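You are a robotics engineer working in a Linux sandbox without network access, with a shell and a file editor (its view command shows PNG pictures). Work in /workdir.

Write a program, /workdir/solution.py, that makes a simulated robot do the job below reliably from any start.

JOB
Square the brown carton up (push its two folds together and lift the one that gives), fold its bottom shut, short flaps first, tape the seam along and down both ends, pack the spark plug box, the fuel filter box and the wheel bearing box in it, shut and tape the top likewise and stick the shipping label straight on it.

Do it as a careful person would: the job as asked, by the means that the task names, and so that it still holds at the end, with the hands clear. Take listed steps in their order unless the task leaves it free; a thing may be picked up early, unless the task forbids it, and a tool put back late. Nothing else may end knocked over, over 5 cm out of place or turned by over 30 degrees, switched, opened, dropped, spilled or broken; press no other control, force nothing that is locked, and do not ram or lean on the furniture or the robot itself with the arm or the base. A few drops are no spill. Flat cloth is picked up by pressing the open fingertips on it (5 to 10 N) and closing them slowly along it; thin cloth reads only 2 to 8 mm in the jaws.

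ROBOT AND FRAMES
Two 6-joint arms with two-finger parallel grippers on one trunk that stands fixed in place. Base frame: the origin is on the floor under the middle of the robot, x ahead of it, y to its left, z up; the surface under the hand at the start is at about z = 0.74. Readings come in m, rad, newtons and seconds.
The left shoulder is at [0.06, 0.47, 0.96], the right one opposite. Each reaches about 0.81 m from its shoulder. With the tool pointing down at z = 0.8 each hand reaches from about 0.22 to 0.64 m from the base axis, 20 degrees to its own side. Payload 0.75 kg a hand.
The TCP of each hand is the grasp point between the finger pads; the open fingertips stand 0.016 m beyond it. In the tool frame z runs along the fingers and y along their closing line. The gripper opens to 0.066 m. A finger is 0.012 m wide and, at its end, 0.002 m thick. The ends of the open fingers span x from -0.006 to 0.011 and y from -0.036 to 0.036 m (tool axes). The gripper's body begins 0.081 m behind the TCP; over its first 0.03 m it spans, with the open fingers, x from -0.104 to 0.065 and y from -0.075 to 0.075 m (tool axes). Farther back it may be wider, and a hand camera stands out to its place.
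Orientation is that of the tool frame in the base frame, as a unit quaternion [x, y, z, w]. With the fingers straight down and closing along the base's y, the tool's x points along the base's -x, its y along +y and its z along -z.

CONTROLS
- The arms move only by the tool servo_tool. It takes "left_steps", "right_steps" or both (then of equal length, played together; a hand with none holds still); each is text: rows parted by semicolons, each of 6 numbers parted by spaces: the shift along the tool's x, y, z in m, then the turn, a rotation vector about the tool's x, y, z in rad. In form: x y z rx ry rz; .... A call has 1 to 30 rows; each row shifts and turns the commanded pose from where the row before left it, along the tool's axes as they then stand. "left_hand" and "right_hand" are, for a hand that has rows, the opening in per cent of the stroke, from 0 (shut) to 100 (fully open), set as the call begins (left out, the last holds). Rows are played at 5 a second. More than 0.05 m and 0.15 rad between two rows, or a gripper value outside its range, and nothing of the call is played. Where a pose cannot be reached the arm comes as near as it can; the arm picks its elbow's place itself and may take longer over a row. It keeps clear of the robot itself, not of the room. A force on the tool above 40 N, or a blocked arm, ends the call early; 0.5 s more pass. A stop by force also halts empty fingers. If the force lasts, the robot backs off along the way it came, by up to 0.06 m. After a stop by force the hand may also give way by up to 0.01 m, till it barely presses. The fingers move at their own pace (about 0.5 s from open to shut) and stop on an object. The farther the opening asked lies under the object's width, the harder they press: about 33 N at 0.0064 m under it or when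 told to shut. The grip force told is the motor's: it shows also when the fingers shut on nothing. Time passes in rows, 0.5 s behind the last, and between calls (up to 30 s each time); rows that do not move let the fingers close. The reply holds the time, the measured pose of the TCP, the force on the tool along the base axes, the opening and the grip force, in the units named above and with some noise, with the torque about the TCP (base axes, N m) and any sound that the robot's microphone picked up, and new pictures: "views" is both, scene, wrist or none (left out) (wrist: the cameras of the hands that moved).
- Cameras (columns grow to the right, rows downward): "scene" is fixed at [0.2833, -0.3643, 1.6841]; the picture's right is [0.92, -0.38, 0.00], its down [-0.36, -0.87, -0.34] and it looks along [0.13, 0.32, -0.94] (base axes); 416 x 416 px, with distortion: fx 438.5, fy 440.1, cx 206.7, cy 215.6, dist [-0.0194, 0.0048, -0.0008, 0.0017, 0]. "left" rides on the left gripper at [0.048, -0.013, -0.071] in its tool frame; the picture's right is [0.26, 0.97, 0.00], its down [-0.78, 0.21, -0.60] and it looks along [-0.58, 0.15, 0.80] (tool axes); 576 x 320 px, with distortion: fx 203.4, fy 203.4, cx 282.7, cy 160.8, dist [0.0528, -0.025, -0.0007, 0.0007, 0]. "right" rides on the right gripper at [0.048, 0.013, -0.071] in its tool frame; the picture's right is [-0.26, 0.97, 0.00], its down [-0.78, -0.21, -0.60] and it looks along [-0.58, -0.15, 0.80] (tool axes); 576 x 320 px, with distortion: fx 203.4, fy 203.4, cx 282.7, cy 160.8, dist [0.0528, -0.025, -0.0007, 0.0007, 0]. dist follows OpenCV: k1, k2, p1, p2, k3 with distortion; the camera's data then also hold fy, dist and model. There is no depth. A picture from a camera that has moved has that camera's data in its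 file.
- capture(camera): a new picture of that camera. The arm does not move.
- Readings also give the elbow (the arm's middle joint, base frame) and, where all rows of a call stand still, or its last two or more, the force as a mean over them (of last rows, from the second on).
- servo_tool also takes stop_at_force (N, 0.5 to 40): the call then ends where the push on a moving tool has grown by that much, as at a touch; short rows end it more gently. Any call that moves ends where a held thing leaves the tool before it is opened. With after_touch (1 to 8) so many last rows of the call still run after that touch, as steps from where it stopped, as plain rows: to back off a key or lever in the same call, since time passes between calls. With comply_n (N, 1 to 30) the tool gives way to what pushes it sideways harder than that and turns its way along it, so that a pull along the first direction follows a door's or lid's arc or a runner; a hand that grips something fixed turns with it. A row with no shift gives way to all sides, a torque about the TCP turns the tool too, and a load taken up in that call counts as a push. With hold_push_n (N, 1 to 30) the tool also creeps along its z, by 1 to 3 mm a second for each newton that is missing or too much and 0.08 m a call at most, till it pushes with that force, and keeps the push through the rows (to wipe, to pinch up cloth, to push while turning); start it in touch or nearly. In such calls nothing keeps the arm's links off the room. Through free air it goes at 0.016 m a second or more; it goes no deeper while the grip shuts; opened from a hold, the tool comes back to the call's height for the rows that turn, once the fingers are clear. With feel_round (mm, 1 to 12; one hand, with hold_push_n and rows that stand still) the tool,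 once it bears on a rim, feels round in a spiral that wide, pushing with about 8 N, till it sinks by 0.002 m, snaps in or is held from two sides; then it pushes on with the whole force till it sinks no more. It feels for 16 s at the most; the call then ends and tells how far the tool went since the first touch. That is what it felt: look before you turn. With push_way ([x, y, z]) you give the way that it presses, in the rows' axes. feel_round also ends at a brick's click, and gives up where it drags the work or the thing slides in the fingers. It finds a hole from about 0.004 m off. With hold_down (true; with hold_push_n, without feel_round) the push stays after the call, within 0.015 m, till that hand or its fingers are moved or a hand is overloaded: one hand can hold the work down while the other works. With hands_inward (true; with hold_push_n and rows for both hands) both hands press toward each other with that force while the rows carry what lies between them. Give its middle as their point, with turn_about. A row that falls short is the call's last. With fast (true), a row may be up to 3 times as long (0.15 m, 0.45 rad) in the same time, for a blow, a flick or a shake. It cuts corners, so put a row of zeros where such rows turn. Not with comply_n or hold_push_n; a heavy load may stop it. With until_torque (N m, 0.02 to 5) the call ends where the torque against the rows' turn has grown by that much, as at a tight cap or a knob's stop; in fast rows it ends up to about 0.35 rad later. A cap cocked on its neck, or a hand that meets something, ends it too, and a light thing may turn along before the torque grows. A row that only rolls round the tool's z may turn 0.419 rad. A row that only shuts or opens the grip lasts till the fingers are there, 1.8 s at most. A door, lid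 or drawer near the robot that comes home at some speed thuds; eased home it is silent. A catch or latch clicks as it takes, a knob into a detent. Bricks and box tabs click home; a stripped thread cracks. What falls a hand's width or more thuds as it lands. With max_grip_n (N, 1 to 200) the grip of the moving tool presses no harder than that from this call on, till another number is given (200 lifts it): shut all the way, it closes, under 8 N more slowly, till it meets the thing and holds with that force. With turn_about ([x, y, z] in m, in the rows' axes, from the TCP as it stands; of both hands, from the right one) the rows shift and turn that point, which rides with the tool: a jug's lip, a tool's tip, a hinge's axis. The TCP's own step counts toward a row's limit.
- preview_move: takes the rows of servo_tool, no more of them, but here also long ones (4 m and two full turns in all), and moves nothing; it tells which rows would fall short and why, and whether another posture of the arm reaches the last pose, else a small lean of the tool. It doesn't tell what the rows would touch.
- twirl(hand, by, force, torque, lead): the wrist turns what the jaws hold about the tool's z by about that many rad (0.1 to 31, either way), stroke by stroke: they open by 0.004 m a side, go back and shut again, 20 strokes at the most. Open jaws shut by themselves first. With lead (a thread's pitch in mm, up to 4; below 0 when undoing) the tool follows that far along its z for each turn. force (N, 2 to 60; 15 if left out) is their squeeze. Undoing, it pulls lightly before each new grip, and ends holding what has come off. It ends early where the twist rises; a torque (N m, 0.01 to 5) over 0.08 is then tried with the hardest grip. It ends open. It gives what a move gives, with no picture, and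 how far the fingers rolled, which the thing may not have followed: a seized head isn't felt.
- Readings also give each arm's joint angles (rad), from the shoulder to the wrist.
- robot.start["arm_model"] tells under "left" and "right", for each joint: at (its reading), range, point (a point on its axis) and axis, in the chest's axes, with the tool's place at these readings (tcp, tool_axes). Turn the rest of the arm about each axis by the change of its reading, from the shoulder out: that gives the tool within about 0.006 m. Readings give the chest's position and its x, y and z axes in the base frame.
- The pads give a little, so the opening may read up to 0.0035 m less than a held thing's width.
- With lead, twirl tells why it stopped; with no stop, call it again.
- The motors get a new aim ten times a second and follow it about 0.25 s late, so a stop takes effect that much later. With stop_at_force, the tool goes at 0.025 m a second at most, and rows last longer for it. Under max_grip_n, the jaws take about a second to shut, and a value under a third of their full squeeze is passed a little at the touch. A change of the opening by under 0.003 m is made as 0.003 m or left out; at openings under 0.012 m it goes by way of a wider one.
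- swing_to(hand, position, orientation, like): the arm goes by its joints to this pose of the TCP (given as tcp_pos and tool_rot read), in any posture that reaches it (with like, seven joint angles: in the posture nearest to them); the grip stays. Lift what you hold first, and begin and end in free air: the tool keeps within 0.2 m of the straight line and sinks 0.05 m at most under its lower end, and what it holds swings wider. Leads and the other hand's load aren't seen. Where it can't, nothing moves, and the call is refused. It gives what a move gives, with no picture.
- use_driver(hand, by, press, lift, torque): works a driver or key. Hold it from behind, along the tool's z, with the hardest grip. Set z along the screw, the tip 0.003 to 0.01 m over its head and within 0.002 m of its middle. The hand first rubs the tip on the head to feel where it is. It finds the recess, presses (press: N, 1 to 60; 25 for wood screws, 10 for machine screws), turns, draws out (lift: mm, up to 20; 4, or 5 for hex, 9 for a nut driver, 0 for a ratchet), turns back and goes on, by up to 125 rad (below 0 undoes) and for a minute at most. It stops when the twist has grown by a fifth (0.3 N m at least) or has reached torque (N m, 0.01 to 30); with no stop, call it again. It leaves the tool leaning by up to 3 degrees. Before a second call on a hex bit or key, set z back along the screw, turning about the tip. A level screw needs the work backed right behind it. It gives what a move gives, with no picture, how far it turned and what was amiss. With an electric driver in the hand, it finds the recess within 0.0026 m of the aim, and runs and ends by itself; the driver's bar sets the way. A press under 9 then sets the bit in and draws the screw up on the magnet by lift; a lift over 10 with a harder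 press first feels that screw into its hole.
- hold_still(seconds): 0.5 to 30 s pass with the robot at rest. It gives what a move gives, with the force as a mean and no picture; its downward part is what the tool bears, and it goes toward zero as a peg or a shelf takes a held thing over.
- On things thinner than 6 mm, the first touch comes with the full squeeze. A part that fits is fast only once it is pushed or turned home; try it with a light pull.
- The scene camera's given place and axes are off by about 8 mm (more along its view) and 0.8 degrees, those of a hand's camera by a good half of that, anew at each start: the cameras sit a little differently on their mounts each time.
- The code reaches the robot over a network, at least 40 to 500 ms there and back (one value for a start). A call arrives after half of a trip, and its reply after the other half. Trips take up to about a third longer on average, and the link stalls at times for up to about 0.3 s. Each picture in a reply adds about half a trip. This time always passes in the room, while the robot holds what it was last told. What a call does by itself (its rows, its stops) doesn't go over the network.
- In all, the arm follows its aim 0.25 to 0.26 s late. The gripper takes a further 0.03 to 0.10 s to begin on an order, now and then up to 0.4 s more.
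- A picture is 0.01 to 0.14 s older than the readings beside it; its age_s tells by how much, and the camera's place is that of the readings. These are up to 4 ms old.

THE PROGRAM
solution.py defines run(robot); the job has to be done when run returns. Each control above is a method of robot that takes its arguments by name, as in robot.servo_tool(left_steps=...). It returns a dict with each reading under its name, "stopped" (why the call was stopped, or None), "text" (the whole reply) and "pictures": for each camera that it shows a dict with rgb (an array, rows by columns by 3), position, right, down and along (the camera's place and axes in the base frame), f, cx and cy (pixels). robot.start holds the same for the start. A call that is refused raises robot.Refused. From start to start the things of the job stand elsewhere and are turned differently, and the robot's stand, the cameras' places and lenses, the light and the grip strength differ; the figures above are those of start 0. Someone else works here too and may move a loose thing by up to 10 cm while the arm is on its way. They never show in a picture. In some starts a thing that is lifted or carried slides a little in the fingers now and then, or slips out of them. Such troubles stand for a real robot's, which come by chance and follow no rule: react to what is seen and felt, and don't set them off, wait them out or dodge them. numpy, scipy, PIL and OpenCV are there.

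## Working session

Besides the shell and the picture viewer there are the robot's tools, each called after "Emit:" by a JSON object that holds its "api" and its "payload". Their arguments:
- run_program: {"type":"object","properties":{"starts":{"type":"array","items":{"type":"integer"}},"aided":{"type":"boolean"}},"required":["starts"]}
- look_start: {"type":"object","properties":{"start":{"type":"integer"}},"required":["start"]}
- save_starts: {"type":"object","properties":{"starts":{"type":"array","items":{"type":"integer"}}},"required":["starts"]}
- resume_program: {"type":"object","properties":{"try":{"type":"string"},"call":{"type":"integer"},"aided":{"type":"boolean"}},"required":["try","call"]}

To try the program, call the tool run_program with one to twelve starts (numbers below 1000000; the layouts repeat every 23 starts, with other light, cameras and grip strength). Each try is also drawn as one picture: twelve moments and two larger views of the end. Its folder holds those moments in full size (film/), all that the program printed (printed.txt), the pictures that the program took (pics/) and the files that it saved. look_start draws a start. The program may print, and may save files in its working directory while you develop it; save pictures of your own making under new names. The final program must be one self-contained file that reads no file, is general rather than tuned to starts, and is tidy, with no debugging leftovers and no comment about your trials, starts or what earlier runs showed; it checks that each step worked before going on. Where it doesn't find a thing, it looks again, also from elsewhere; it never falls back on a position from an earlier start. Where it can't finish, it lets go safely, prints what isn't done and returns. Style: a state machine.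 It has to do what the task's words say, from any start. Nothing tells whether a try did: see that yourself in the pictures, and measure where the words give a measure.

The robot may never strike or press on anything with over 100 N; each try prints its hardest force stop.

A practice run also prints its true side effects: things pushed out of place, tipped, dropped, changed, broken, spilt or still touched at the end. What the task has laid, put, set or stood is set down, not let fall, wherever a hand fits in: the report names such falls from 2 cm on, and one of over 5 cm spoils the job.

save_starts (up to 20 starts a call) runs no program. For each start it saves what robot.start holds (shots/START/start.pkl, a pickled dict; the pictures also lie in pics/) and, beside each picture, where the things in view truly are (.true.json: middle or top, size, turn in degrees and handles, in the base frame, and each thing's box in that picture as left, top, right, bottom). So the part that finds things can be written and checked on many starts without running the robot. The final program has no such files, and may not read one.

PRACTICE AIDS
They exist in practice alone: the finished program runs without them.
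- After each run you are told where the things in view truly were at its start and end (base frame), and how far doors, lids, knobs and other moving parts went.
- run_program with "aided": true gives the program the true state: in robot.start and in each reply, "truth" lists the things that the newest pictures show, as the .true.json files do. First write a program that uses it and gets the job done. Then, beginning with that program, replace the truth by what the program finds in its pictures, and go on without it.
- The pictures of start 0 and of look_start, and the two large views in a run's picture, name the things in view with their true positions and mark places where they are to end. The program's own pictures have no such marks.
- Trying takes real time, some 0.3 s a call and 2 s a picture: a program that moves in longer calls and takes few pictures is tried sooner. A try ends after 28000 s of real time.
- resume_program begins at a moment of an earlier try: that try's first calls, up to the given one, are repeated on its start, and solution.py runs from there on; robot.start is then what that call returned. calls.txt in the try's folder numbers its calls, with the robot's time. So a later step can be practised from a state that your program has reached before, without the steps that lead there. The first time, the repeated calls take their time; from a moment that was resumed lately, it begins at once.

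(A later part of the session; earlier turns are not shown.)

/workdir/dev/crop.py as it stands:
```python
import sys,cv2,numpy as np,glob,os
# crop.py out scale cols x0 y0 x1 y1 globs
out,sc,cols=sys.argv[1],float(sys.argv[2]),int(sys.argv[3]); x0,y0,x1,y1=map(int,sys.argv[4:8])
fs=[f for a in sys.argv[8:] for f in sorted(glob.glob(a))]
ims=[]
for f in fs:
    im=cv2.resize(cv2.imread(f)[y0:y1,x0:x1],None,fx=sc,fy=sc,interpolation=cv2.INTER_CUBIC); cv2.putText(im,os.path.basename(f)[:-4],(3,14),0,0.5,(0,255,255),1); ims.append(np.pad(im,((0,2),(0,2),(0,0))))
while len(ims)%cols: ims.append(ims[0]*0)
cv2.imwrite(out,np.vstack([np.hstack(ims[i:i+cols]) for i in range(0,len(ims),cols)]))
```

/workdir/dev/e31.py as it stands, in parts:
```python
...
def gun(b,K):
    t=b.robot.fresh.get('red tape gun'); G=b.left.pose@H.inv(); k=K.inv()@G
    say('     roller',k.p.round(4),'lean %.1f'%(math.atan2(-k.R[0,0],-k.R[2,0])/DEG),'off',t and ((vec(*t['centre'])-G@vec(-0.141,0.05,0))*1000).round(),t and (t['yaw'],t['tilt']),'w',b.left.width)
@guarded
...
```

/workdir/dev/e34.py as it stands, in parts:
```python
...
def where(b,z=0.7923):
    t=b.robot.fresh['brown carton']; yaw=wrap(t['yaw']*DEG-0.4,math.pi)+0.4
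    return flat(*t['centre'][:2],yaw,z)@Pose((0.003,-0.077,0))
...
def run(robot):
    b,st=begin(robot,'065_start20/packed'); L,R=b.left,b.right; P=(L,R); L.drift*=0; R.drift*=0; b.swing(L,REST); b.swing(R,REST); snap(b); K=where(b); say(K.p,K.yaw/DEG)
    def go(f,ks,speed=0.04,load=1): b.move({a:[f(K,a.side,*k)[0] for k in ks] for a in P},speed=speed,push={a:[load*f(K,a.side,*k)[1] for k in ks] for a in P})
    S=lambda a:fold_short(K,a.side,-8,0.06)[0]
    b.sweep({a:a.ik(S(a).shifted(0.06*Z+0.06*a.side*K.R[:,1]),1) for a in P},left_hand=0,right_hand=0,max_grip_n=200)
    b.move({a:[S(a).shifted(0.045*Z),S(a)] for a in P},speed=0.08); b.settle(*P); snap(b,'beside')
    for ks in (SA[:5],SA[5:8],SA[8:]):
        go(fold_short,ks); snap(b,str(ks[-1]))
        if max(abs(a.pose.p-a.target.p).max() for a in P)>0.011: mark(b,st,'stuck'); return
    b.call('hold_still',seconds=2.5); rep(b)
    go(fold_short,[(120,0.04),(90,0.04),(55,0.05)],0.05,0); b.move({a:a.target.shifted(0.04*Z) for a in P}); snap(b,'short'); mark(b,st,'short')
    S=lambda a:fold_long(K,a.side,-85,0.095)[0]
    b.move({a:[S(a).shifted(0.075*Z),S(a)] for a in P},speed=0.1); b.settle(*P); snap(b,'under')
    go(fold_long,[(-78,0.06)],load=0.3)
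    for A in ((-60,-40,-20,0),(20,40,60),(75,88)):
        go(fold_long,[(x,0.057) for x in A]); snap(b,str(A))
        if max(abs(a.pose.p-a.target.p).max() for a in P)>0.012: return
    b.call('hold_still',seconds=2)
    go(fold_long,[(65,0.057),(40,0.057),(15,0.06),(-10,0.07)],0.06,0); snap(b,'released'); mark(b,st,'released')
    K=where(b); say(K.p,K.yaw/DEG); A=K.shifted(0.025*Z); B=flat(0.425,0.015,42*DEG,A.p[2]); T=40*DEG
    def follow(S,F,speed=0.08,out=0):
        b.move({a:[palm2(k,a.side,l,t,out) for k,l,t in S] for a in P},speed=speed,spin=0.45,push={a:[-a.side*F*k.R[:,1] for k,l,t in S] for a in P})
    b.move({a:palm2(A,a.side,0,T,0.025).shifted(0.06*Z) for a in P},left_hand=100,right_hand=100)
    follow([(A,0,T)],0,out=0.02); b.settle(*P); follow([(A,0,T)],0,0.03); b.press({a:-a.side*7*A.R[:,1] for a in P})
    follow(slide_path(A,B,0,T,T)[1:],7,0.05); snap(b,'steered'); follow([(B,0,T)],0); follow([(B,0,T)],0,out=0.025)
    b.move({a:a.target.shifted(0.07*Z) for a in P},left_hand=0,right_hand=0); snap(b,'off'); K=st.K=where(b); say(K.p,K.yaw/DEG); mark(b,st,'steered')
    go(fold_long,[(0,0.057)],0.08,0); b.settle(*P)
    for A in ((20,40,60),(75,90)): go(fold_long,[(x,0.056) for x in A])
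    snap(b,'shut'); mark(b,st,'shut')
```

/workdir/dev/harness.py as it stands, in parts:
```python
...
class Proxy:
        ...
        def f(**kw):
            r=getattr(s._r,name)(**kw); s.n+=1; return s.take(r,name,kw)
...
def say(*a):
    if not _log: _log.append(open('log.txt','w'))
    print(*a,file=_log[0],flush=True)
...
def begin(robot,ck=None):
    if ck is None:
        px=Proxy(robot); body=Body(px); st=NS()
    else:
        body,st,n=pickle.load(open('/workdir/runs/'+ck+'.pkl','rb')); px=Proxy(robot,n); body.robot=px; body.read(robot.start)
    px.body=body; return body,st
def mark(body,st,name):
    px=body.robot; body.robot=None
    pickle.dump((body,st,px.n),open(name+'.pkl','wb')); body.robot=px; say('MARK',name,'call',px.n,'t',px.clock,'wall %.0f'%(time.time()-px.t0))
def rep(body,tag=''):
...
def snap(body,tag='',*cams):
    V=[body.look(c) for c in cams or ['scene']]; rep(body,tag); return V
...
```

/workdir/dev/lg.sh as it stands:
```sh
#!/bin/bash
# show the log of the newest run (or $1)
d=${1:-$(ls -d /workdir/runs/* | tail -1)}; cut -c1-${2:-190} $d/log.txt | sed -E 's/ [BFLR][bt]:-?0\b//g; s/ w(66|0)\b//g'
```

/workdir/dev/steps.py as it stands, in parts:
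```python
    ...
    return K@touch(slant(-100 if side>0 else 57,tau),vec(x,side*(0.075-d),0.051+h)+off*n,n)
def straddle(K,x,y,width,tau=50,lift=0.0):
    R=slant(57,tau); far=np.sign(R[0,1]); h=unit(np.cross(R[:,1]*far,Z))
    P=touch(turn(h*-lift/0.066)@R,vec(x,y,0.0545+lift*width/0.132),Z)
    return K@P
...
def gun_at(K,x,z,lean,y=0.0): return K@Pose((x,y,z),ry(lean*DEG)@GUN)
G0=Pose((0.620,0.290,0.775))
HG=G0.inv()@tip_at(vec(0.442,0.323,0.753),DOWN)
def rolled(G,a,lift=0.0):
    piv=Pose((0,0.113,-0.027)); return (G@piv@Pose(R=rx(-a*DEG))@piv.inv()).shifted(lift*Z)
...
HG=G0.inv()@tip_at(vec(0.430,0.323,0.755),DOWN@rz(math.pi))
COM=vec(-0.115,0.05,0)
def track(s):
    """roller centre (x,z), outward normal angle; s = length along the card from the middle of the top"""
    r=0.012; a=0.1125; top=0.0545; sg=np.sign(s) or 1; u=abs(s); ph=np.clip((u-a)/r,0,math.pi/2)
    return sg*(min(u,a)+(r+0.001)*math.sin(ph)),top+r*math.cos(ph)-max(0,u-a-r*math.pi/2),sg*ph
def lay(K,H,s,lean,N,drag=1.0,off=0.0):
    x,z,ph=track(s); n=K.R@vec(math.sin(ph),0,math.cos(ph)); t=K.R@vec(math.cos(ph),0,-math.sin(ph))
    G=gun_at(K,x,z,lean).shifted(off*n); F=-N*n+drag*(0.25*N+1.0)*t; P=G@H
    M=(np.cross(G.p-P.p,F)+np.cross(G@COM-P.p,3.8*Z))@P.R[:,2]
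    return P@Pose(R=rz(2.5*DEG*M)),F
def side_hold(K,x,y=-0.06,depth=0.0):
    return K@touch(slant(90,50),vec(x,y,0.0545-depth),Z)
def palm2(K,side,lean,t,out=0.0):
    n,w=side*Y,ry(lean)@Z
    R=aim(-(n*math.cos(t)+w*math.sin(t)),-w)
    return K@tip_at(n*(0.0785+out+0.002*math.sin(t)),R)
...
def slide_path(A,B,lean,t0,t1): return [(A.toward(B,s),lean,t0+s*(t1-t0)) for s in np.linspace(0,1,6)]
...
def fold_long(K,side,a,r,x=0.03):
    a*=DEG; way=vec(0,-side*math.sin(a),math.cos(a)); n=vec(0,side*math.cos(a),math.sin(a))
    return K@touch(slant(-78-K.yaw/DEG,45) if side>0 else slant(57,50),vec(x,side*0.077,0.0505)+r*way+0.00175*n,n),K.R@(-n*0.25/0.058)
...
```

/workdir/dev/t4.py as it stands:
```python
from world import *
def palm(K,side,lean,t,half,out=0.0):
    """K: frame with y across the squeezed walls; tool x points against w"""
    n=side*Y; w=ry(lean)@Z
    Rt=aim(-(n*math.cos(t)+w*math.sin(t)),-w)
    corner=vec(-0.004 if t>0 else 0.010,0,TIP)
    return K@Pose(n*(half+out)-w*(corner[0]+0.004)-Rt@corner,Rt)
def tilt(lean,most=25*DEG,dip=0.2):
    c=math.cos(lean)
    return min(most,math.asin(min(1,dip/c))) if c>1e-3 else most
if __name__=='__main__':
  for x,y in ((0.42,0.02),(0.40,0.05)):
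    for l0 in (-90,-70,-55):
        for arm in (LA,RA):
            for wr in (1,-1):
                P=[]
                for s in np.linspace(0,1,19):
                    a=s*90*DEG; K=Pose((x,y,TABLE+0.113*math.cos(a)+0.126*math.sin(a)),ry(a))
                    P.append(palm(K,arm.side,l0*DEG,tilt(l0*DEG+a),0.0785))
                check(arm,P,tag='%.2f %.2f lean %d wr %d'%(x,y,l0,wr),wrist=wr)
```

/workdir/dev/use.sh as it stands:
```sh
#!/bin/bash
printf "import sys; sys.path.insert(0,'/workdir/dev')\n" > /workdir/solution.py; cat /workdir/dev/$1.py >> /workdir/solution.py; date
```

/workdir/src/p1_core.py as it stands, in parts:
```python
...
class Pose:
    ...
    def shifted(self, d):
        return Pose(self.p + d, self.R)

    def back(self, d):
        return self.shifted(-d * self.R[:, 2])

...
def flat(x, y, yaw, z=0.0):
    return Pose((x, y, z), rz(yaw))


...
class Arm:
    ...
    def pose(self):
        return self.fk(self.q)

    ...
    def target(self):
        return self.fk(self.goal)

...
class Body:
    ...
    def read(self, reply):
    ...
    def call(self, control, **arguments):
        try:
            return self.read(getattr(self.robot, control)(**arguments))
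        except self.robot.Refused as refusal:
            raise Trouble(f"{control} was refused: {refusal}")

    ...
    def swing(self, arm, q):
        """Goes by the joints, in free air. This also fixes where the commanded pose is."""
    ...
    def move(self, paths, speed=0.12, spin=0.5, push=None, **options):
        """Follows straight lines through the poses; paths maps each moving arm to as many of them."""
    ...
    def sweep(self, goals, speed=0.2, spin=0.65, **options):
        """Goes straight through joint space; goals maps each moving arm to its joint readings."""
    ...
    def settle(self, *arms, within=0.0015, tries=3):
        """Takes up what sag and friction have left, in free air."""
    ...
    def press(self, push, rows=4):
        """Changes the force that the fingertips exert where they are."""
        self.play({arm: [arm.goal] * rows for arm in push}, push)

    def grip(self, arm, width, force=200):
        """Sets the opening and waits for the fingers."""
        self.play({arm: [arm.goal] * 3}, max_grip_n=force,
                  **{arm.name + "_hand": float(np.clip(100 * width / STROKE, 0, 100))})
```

View /workdir/v/a.png

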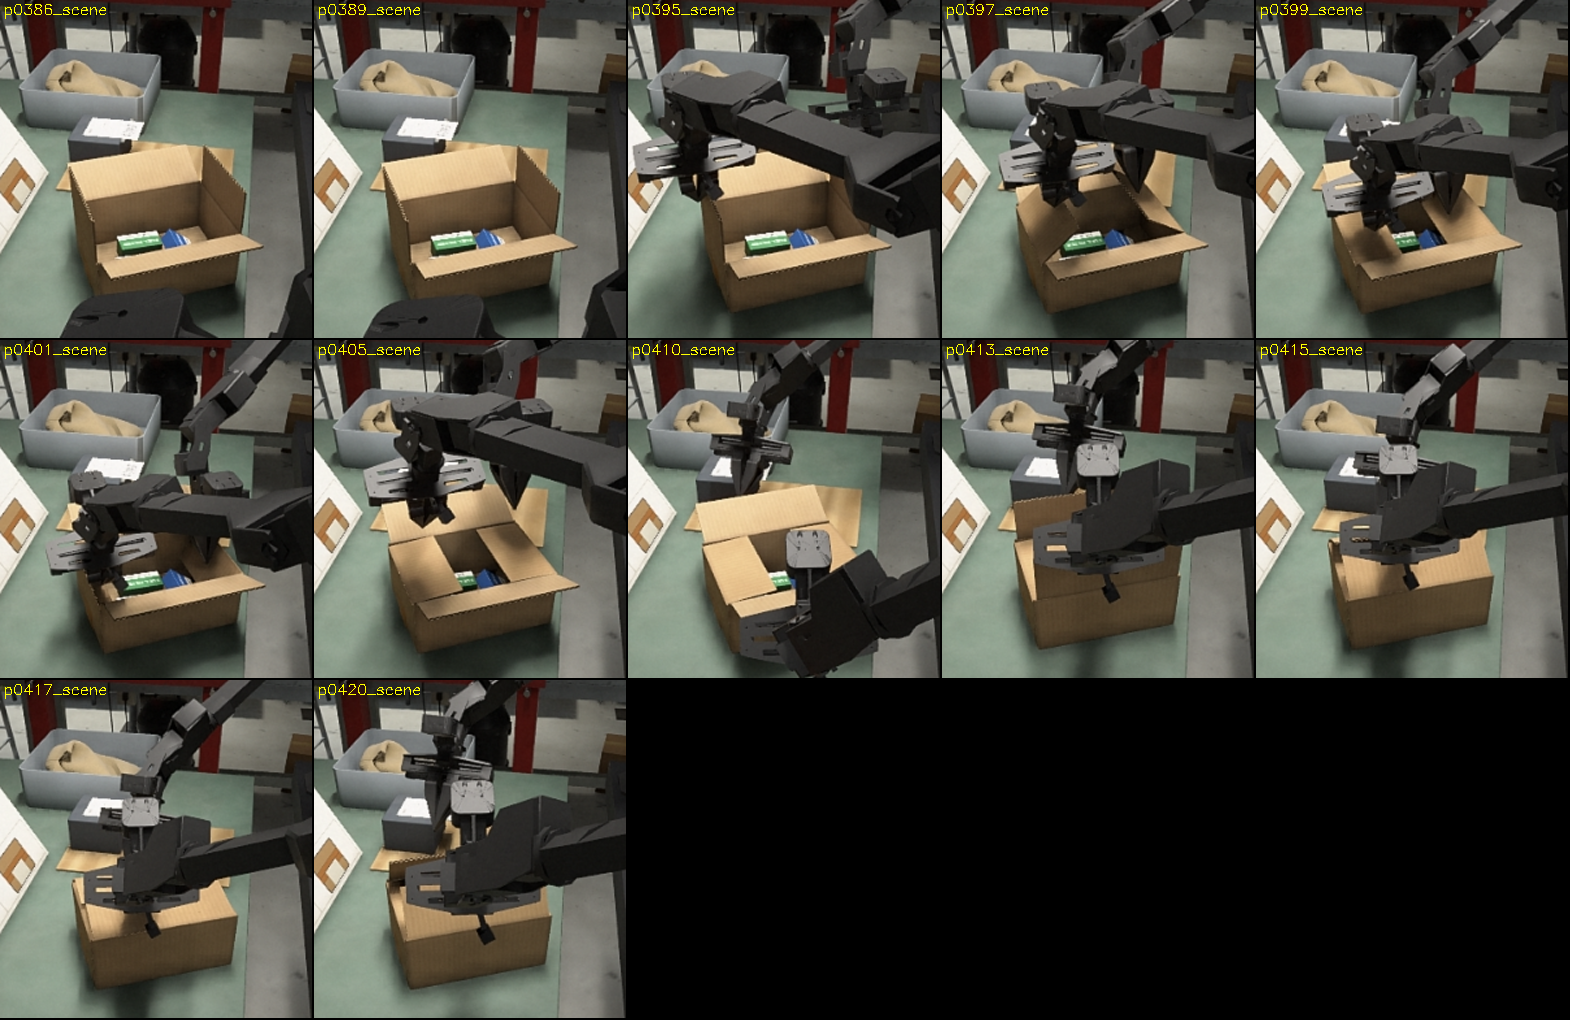

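```bash
cd /workdir; python3 - <<'E'
s=open('/workdir/dev/steps.py').read()
s=s.replace("r=0.012; a=0.1125; top=0.0545;","r=0.012; a=0.1125; top=0.0523;").replace("vec(x,y,0.0545+lift","vec(x,y,0.0523+lift").replace("vec(x,y,0.0545-depth)","vec(x,y,0.0523-depth)")
open('/workdir/dev/steps.py','w').write(s)
E
cat > dev/e35.py <<'E'
from harness import *
from steps import *
from e34 import where
H=Pose((0,0,0.007))@HG
def gun(b,K):
    t=b.robot.fresh.get('red tape gun'); G=b.left.pose@H.inv(); k=K.inv()@G
    say('     roller',k.p.round(4),'lean %.1f'%(math.atan2(-k.R[0,0],-k.R[2,0])/DEG),'off',t and ((vec(*t['centre'])-G@vec(-0.141,0.05,0))*1000).round(),t and (t['yaw'],t['tilt']),'w',b.left.width)
@guarded
def run(robot):
    b,st=begin(robot,'068_start20/released'); L,R=b.left,b.right; P=(L,R); K=flat(0.4263,-0.0025,25*DEG,0.7923)
    def go(f,ks,speed=0.04,load=1): b.move({a:[f(K,a.side,*k)[0] for k in ks] for a in P},speed=speed,push={a:[load*f(K,a.side,*k)[1] for k in ks] for a in P})
    A=K.shifted(0.025*Z); B=flat(0.425,0.015,42*DEG,A.p[2]); T=35*DEG
    def follow(S,F,speed=0.08,out=0):
        b.move({a:[palm2(k,a.side,l,t,out) for k,l,t in S] for a in P},speed=speed,spin=0.45,push={a:[-a.side*F*k.R[:,1] for k,l,t in S] for a in P})
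    b.move({a:a.target.shifted(0.08*Z+0.06*a.side*K.R[:,1]) for a in P})
    b.sweep({a:a.ik(palm2(A,a.side,0,T,0.05).shifted(0.12*Z),-1) for a in P},left_hand=100,right_hand=100)
    follow([(A,0,T)],0,out=0.02); b.settle(*P); follow([(A,0,T)],0,0.03); b.press({a:-a.side*7*A.R[:,1] for a in P})
    follow(slide_path(A,B,0,T,T)[1:],7,0.05); snap(b,'steered'); follow([(B,0,T)],0); follow([(B,0,T)],0,out=0.025)
    b.move({a:a.target.shifted(0.12*Z) for a in P},left_hand=0,right_hand=0); snap(b,'off'); K=st.K=where(b); say(K.p,K.yaw/DEG); mark(b,st,'steered')
    for a in P: a.drift*=0; b.swing(a,a.ik(fold_long(K,a.side,0,0.057)[0].back(0.03).shifted(0.06*Z),1))
    go(fold_long,[(10,0.057)],0.08,0); b.settle(*P)
    for A in ((25,40,60),(75,90)): go(fold_long,[(x,0.056) for x in A])
    snap(b,'shut'); mark(b,st,'shut')
    b.move({R:straddle(K,0.03,-0.015,0.066,lift=0.008)},speed=0.005,right_hand=100); b.move({R:[straddle(K,0.03,-0.003,0.066,lift=0.008),straddle(K,0.03,0,0.066)]},speed=0.02); rep(b,'straddle')
    b.press({R:-16*Z,L:0*Z}); b.move({L:L.target.back(0.1).shifted(0.05*Z)},left_hand=100); snap(b,'held','scene','left','right'); mark(b,st,'held')
    G1=G0.shifted(vec(0.002,-0.002,0)); g=(rolled(G1,7)@HG).shifted(-0.005*Z)
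    b.sweep({L:REST}); b.sweep({L:L.ik(g.back(0.12),-1)}); b.move({L:g.back(0.06)},left_hand=70); b.settle(L)
    b.move({L:g},speed=0.05); b.settle(L); b.grip(L,0.0); b.call('hold_still',seconds=0.5)
    b.move({L:[rolled(G1,a,0.001)@HG for a in range(15,86,10)]},speed=0.06,spin=0.4,push={L:1.5*Z})
    L.load=(0.38,H.inv()@COM); L.probe=H.inv().p
    b.move({L:rolled(G1,85,0.1)@HG},speed=0.06,push={L:0*Z})
    b.move({L:[gun_at(flat(0.5,0.36,0),0,0.92,-40)@H,gun_at(flat(0.36,0.2,25*DEG),0,0.93,-35)@H,gun_at(K,-0.14,0.12,-38)@H]}); snap(b,'hang'); gun(b,K); mark(b,st,'hang')
    def go(ks,speed=0.035,**kw):
        A=[lay(K,H,*k) for k in ks]; b.move({L:[a[0] for a in A]},speed=speed,spin=0.35,push={L:[a[1] for a in A]},**kw)
    def see(t): snap(b,t); gun(b,K)
    go([(-0.178,-40,0,0,0.012)],0.06); b.settle(L); see('before'); mark(b,st,'before')
    go([(-0.178,-40,0,0,0.0),(-0.178,-40,5,0,-0.002)],0.015); see('pressed')
    go([(-0.173,-40,5,0.3),(-0.1315,-40,5,0.3)]); see('up'); mark(b,st,'up')
E
dev/use.sh e35
```

```text
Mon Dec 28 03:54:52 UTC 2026
```

Emit:
{"api": "resume_program", "payload": {"try": "068_start20", "call": 420, "aided": true}}

```text
start 20: the program ran to its end; ended at 704 s after 6 calls; force stops 0; side effects: pk carton is still touched; pk carton back is still touched; picture: runs/069_start20/film.png
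truly, at the start (base frame, m): brown carton middle [0.465, 0.105, 0.742], turned -90.0 degrees; spark plug box middle [0.355, -0.325, 0.759], turned -90.0 degrees; brown carton inside top [0.42, 0.105, 0.818], turned -90.0 degrees; fuel filter box middle [0.43, -0.35, 0.763], turned -90.0 degrees; wheel bearing box middle [0.435, -0.24, 0.758], turned -90.0 degrees; shipping label middle [0.56, -0.315, 0.821], turned -90.0 degrees; spares board middle [0.48, -0.295, 0.743], turned -90.0 degrees; label feeder middle [0.586, -0.315, 0.783], turned -90.0 degrees; brown carton left bottom flap middle [0.38, 0.14, 0.748], turned to 0.0 degrees (shut 90.0, open 0.0); brown carton front bottom flap middle [0.376, 0.105, 0.742], turned to 0.0 degrees (shut 90.0, open 0.0); brown carton left wall middle [0.465, 0.14, 0.748], turned to 2.0 degrees (shut 90.0, open 0.0); brown carton back bottom flap middle [0.376, -0.045, 0.751], turned to 0.0 degrees (shut 90.0, open 0.0); brown carton back wall middle [0.465, -0.045, 0.751], turned to 178.0 degrees (shut 90.0, open 0.0); brown carton right bottom flap middle [0.38, -0.08, 0.744], turned to -0.0 degrees (shut 90.0, open 0.0); brown carton left top flap middle [0.55, 0.14, 0.748], turned to 0.0 degrees (shut 90.0, open 0.0); brown carton front top flap middle [0.554, 0.105, 0.742], turned to 0.0 degrees (shut 90.0, open 0.0)
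truly, at the end (base frame, m): brown carton middle [0.392, 0.065, 0.792], turned 25.0 degrees; brown carton inside top [0.424, -0.005, 0.748], turned 25.0 degrees; fuel filter box middle [0.455, -0.021, 0.763], turned 24.0 degrees; shipping label middle [0.56, -0.315, 0.821], turned -90.0 degrees; brown carton back wall middle [0.461, -0.073, 0.792], turned to 92.2 degrees (shut 90.0, open 0.0); brown carton front top flap middle [0.4, 0.047, 0.876], turned to 31.3 degrees (shut 90.0, open 0.0); brown carton back top flap middle [0.452, -0.052, 0.874], turned to 35.6 degrees (shut 90.0, open 0.0); brown carton back bottom flap middle [0.445, -0.038, 0.742], turned to 90.2 degrees (shut 90.0, open 0.0); brown carton left top flap middle [0.359, -0.034, 0.84], turned to 88.0 degrees (shut 90.0, open 0.0); brown carton right top flap middle [0.494, 0.026, 0.84], turned to 88.2 degrees (shut 90.0, open 0.0); brown carton left wall middle [0.325, -0.051, 0.792], turned to 87.8 degrees (shut 90.0, open 0.0); brown carton right wall middle [0.528, 0.043, 0.792], turned to 87.8 degrees (shut 90.0, open 0.0); spares board middle [0.48, -0.295, 0.743], turned -90.0 degrees; label feeder middle [0.586, -0.315, 0.783], turned -90.0 degrees; tape gun board middle [0.48, 0.34, 0.743], turned -90.0 degrees; red tape gun middle [0.482, 0.338, 0.775], turned 0.0 degrees
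truly, parts that move: brown carton left bottom flap turns from 90 (shut) to 0 (open) degrees: 0 at the start, 0 to 90 on the way, 89.9 at the end; brown carton front bottom flap turns from 90 (shut) to 0 (open) degrees: 0 at the start, 0 to 90.4 on the way, 90.2 at the end; brown carton left wall turns from 90 (shut) to 0 (open) degrees: 2 at the start, 2 to 87.8 on the way, 87.8 at the end; brown carton back bottom flap turns from 90 (shut) to 0 (open) degrees: 0 at the start, 0 to 90.2 on the way, 90.2 at the end; brown carton back wall turns from 90 (shut) to 0 (open) degrees: 178 at the start, 92.2 to 178 on the way, 92.2 at the end; brown carton right bottom flap turns from 90 (shut) to 0 (open) degrees: -0 at the start, -0 to 90.1 on the way, 89.9 at the end; brown carton left top flap turns from 90 (shut) to 0 (open) degrees: 0 at the start, 0 to 149.6 on the way, 88 at the end; brown carton front top flap turns from 90 (shut) to 0 (open) degrees: 0 at the start, -64.6 to 82.3 on the way, 31.3 at the end
```

```bash
cd /workdir; dev/lg.sh "" 200; d=$(ls -d runs/* | tail -1); python3 dev/crop.py v/a.png 1.1 5 90 40 400 330 "$d/p0*_scene.png"
```

```text
Traceback (most recent call last):
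  File "/workdir/dev/harness.py", line 48, in run
    try: f(robot)
         ~^^^^^^^
  File "solution.py", line 19, in run
    follow(slide_path(A,B,0,T,T)[1:],7,0.05); snap(b,'steered'); follow([(B,0,T)],0); follow([(B,0,T)],0,out=0.025)
    ~~~~~~^^^^^^^^^^^^^^^^^^^^^^^^^^^^^^^^^^
  File "solution.py", line 15, in follow
    b.move({a:[palm2(k,a.side,l,t,out) for k,l,t in S] for a in P},speed=speed,spin=0.45,push={a:[-a.side*F*k.R[:,1] for k,l,t in S] for a in P})
    ~~~~~~^^^^^^^^^^^^^^^^^^^^^^^^^^^^^^^^^^^^^^^^^^^^^^^^^^^^^^^^^^^^^^^^^^^^^^^^^^^^^^^^^^^^^^^^^^^^^^^^^^^^^^^^^^^^^^^^^^^^^^^^^^^^^^^^^^^^^^^
  File "/workdir/src/p1_core.py", line 414, in move
    raise Trouble(f"the {arm.name} arm cannot follow a path near {pose.p.round(3)}")
load.Trouble: the right arm cannot follow a path near [ 0.483 -0.061  0.826]
```

View /workdir/v/a.png

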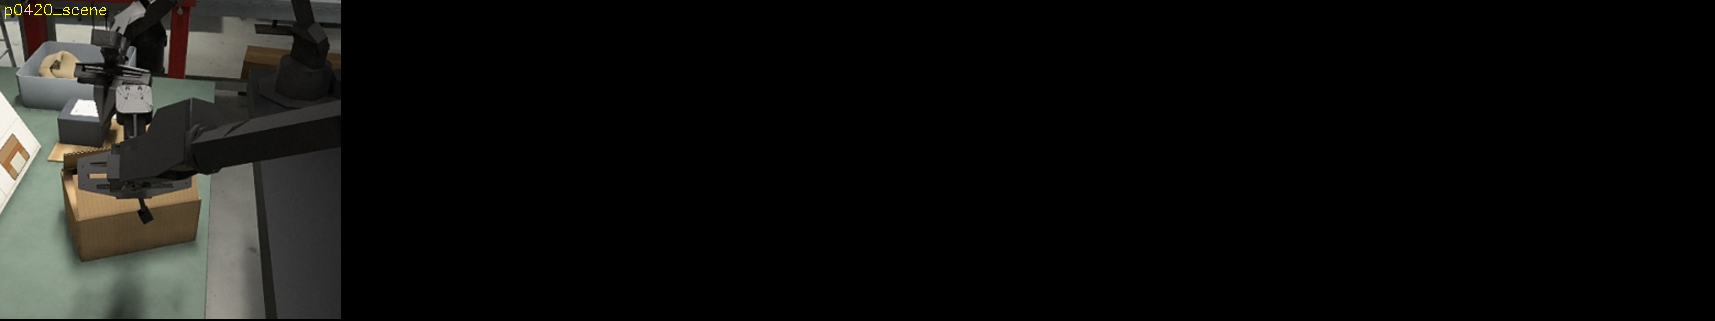

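```bash
cd /workdir; ls; ls dev src; wc -l src/*.py dev/*.py
```

```text
dev
kin0.py
pics
runs
shots
solution.py
src
start0
tab.py
v
dev:
__pycache__
base.py
bot.py
cam.py
crop.py
design.py
e1.py
e10.py
e11.py
e12.py
e13.py
e14.py
e15.py
e16.py
e17.py
e18.py
e19.py
e2.py
e20.py
e21.py
e22.py
e23.py
e24.py
e25.py
e26.py
e27.py
e28.py
e29.py
e3.py
e30.py
e31.py
e32.py
e33.py
e34.py
e35.py
e4.py
e5.py
e6.py
e7.py
e8.py
e9.py
felt.py
fit1.py
fric.py
geo.py
harness.py
lg.sh
load.py
mont.py
ortho.py
pnp.py
s1.py
show.py
steps.py
t1.py
t10.py
t11.py
t2.py
t20.py
t21.py
t22.py
t23.py
t24.py
t25.py
t26.py
t27.py
t28.py
t3.py
t4.py
t5.py
t6.py
t7.py
t8.py
t9.py
truth0.py
use.sh
world.py

src:
p1_core.py
p2_survey.py
   456 src/p1_core.py
   240 src/p2_survey.py
    42 dev/base.py
    28 dev/bot.py
    33 dev/cam.py
     9 dev/crop.py
    47 dev/design.py
    27 dev/e1.py
    11 dev/e10.py
    19 dev/e11.py
    18 dev/e12.py
    39 dev/e13.py
    36 dev/e14.py
    41 dev/e15.py
    25 dev/e16.py
    26 dev/e17.py
    35 dev/e18.py
    17 dev/e19.py
    11 dev/e2.py
    28 dev/e20.py
    26 dev/e21.py
    15 dev/e22.py
    17 dev/e23.py
    19 dev/e24.py
    19 dev/e25.py
    24 dev/e26.py
    23 dev/e27.py
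    18 dev/e28.py
    21 dev/e29.py
    16 dev/e3.py
    20 dev/e30.py
    19 dev/e31.py
    28 dev/e32.py
    27 dev/e33.py
    35 dev/e34.py
    38 dev/e35.py
    28 dev/e4.py
    20 dev/e5.py
    47 dev/e6.py
    25 dev/e7.py
    18 dev/e8.py
    22 dev/e9.py
    16 dev/felt.py
    45 dev/fit1.py
    16 dev/fric.py
    47 dev/geo.py
    65 dev/harness.py
    23 dev/load.py
    15 dev/mont.py
    11 dev/ortho.py
    62 dev/pnp.py
    17 dev/s1.py
     7 dev/show.py
    95 dev/steps.py
    14 dev/t1.py
    21 dev/t10.py
     6 dev/t11.py
    14 dev/t2.py
    11 dev/t20.py
     8 dev/t21.py
    15 dev/t22.py
    15 dev/t23.py
    18 dev/t24.py
    16 dev/t25.py
    12 dev/t26.py
    10 dev/t27.py
    16 dev/t28.py
    10 dev/t3.py
    20 dev/t4.py
    10 dev/t5.py
    20 dev/t6.py
     7 dev/t7.py
     4 dev/t8.py
    13 dev/t9.py
    20 dev/truth0.py
    29 dev/world.py
  2441 total
```

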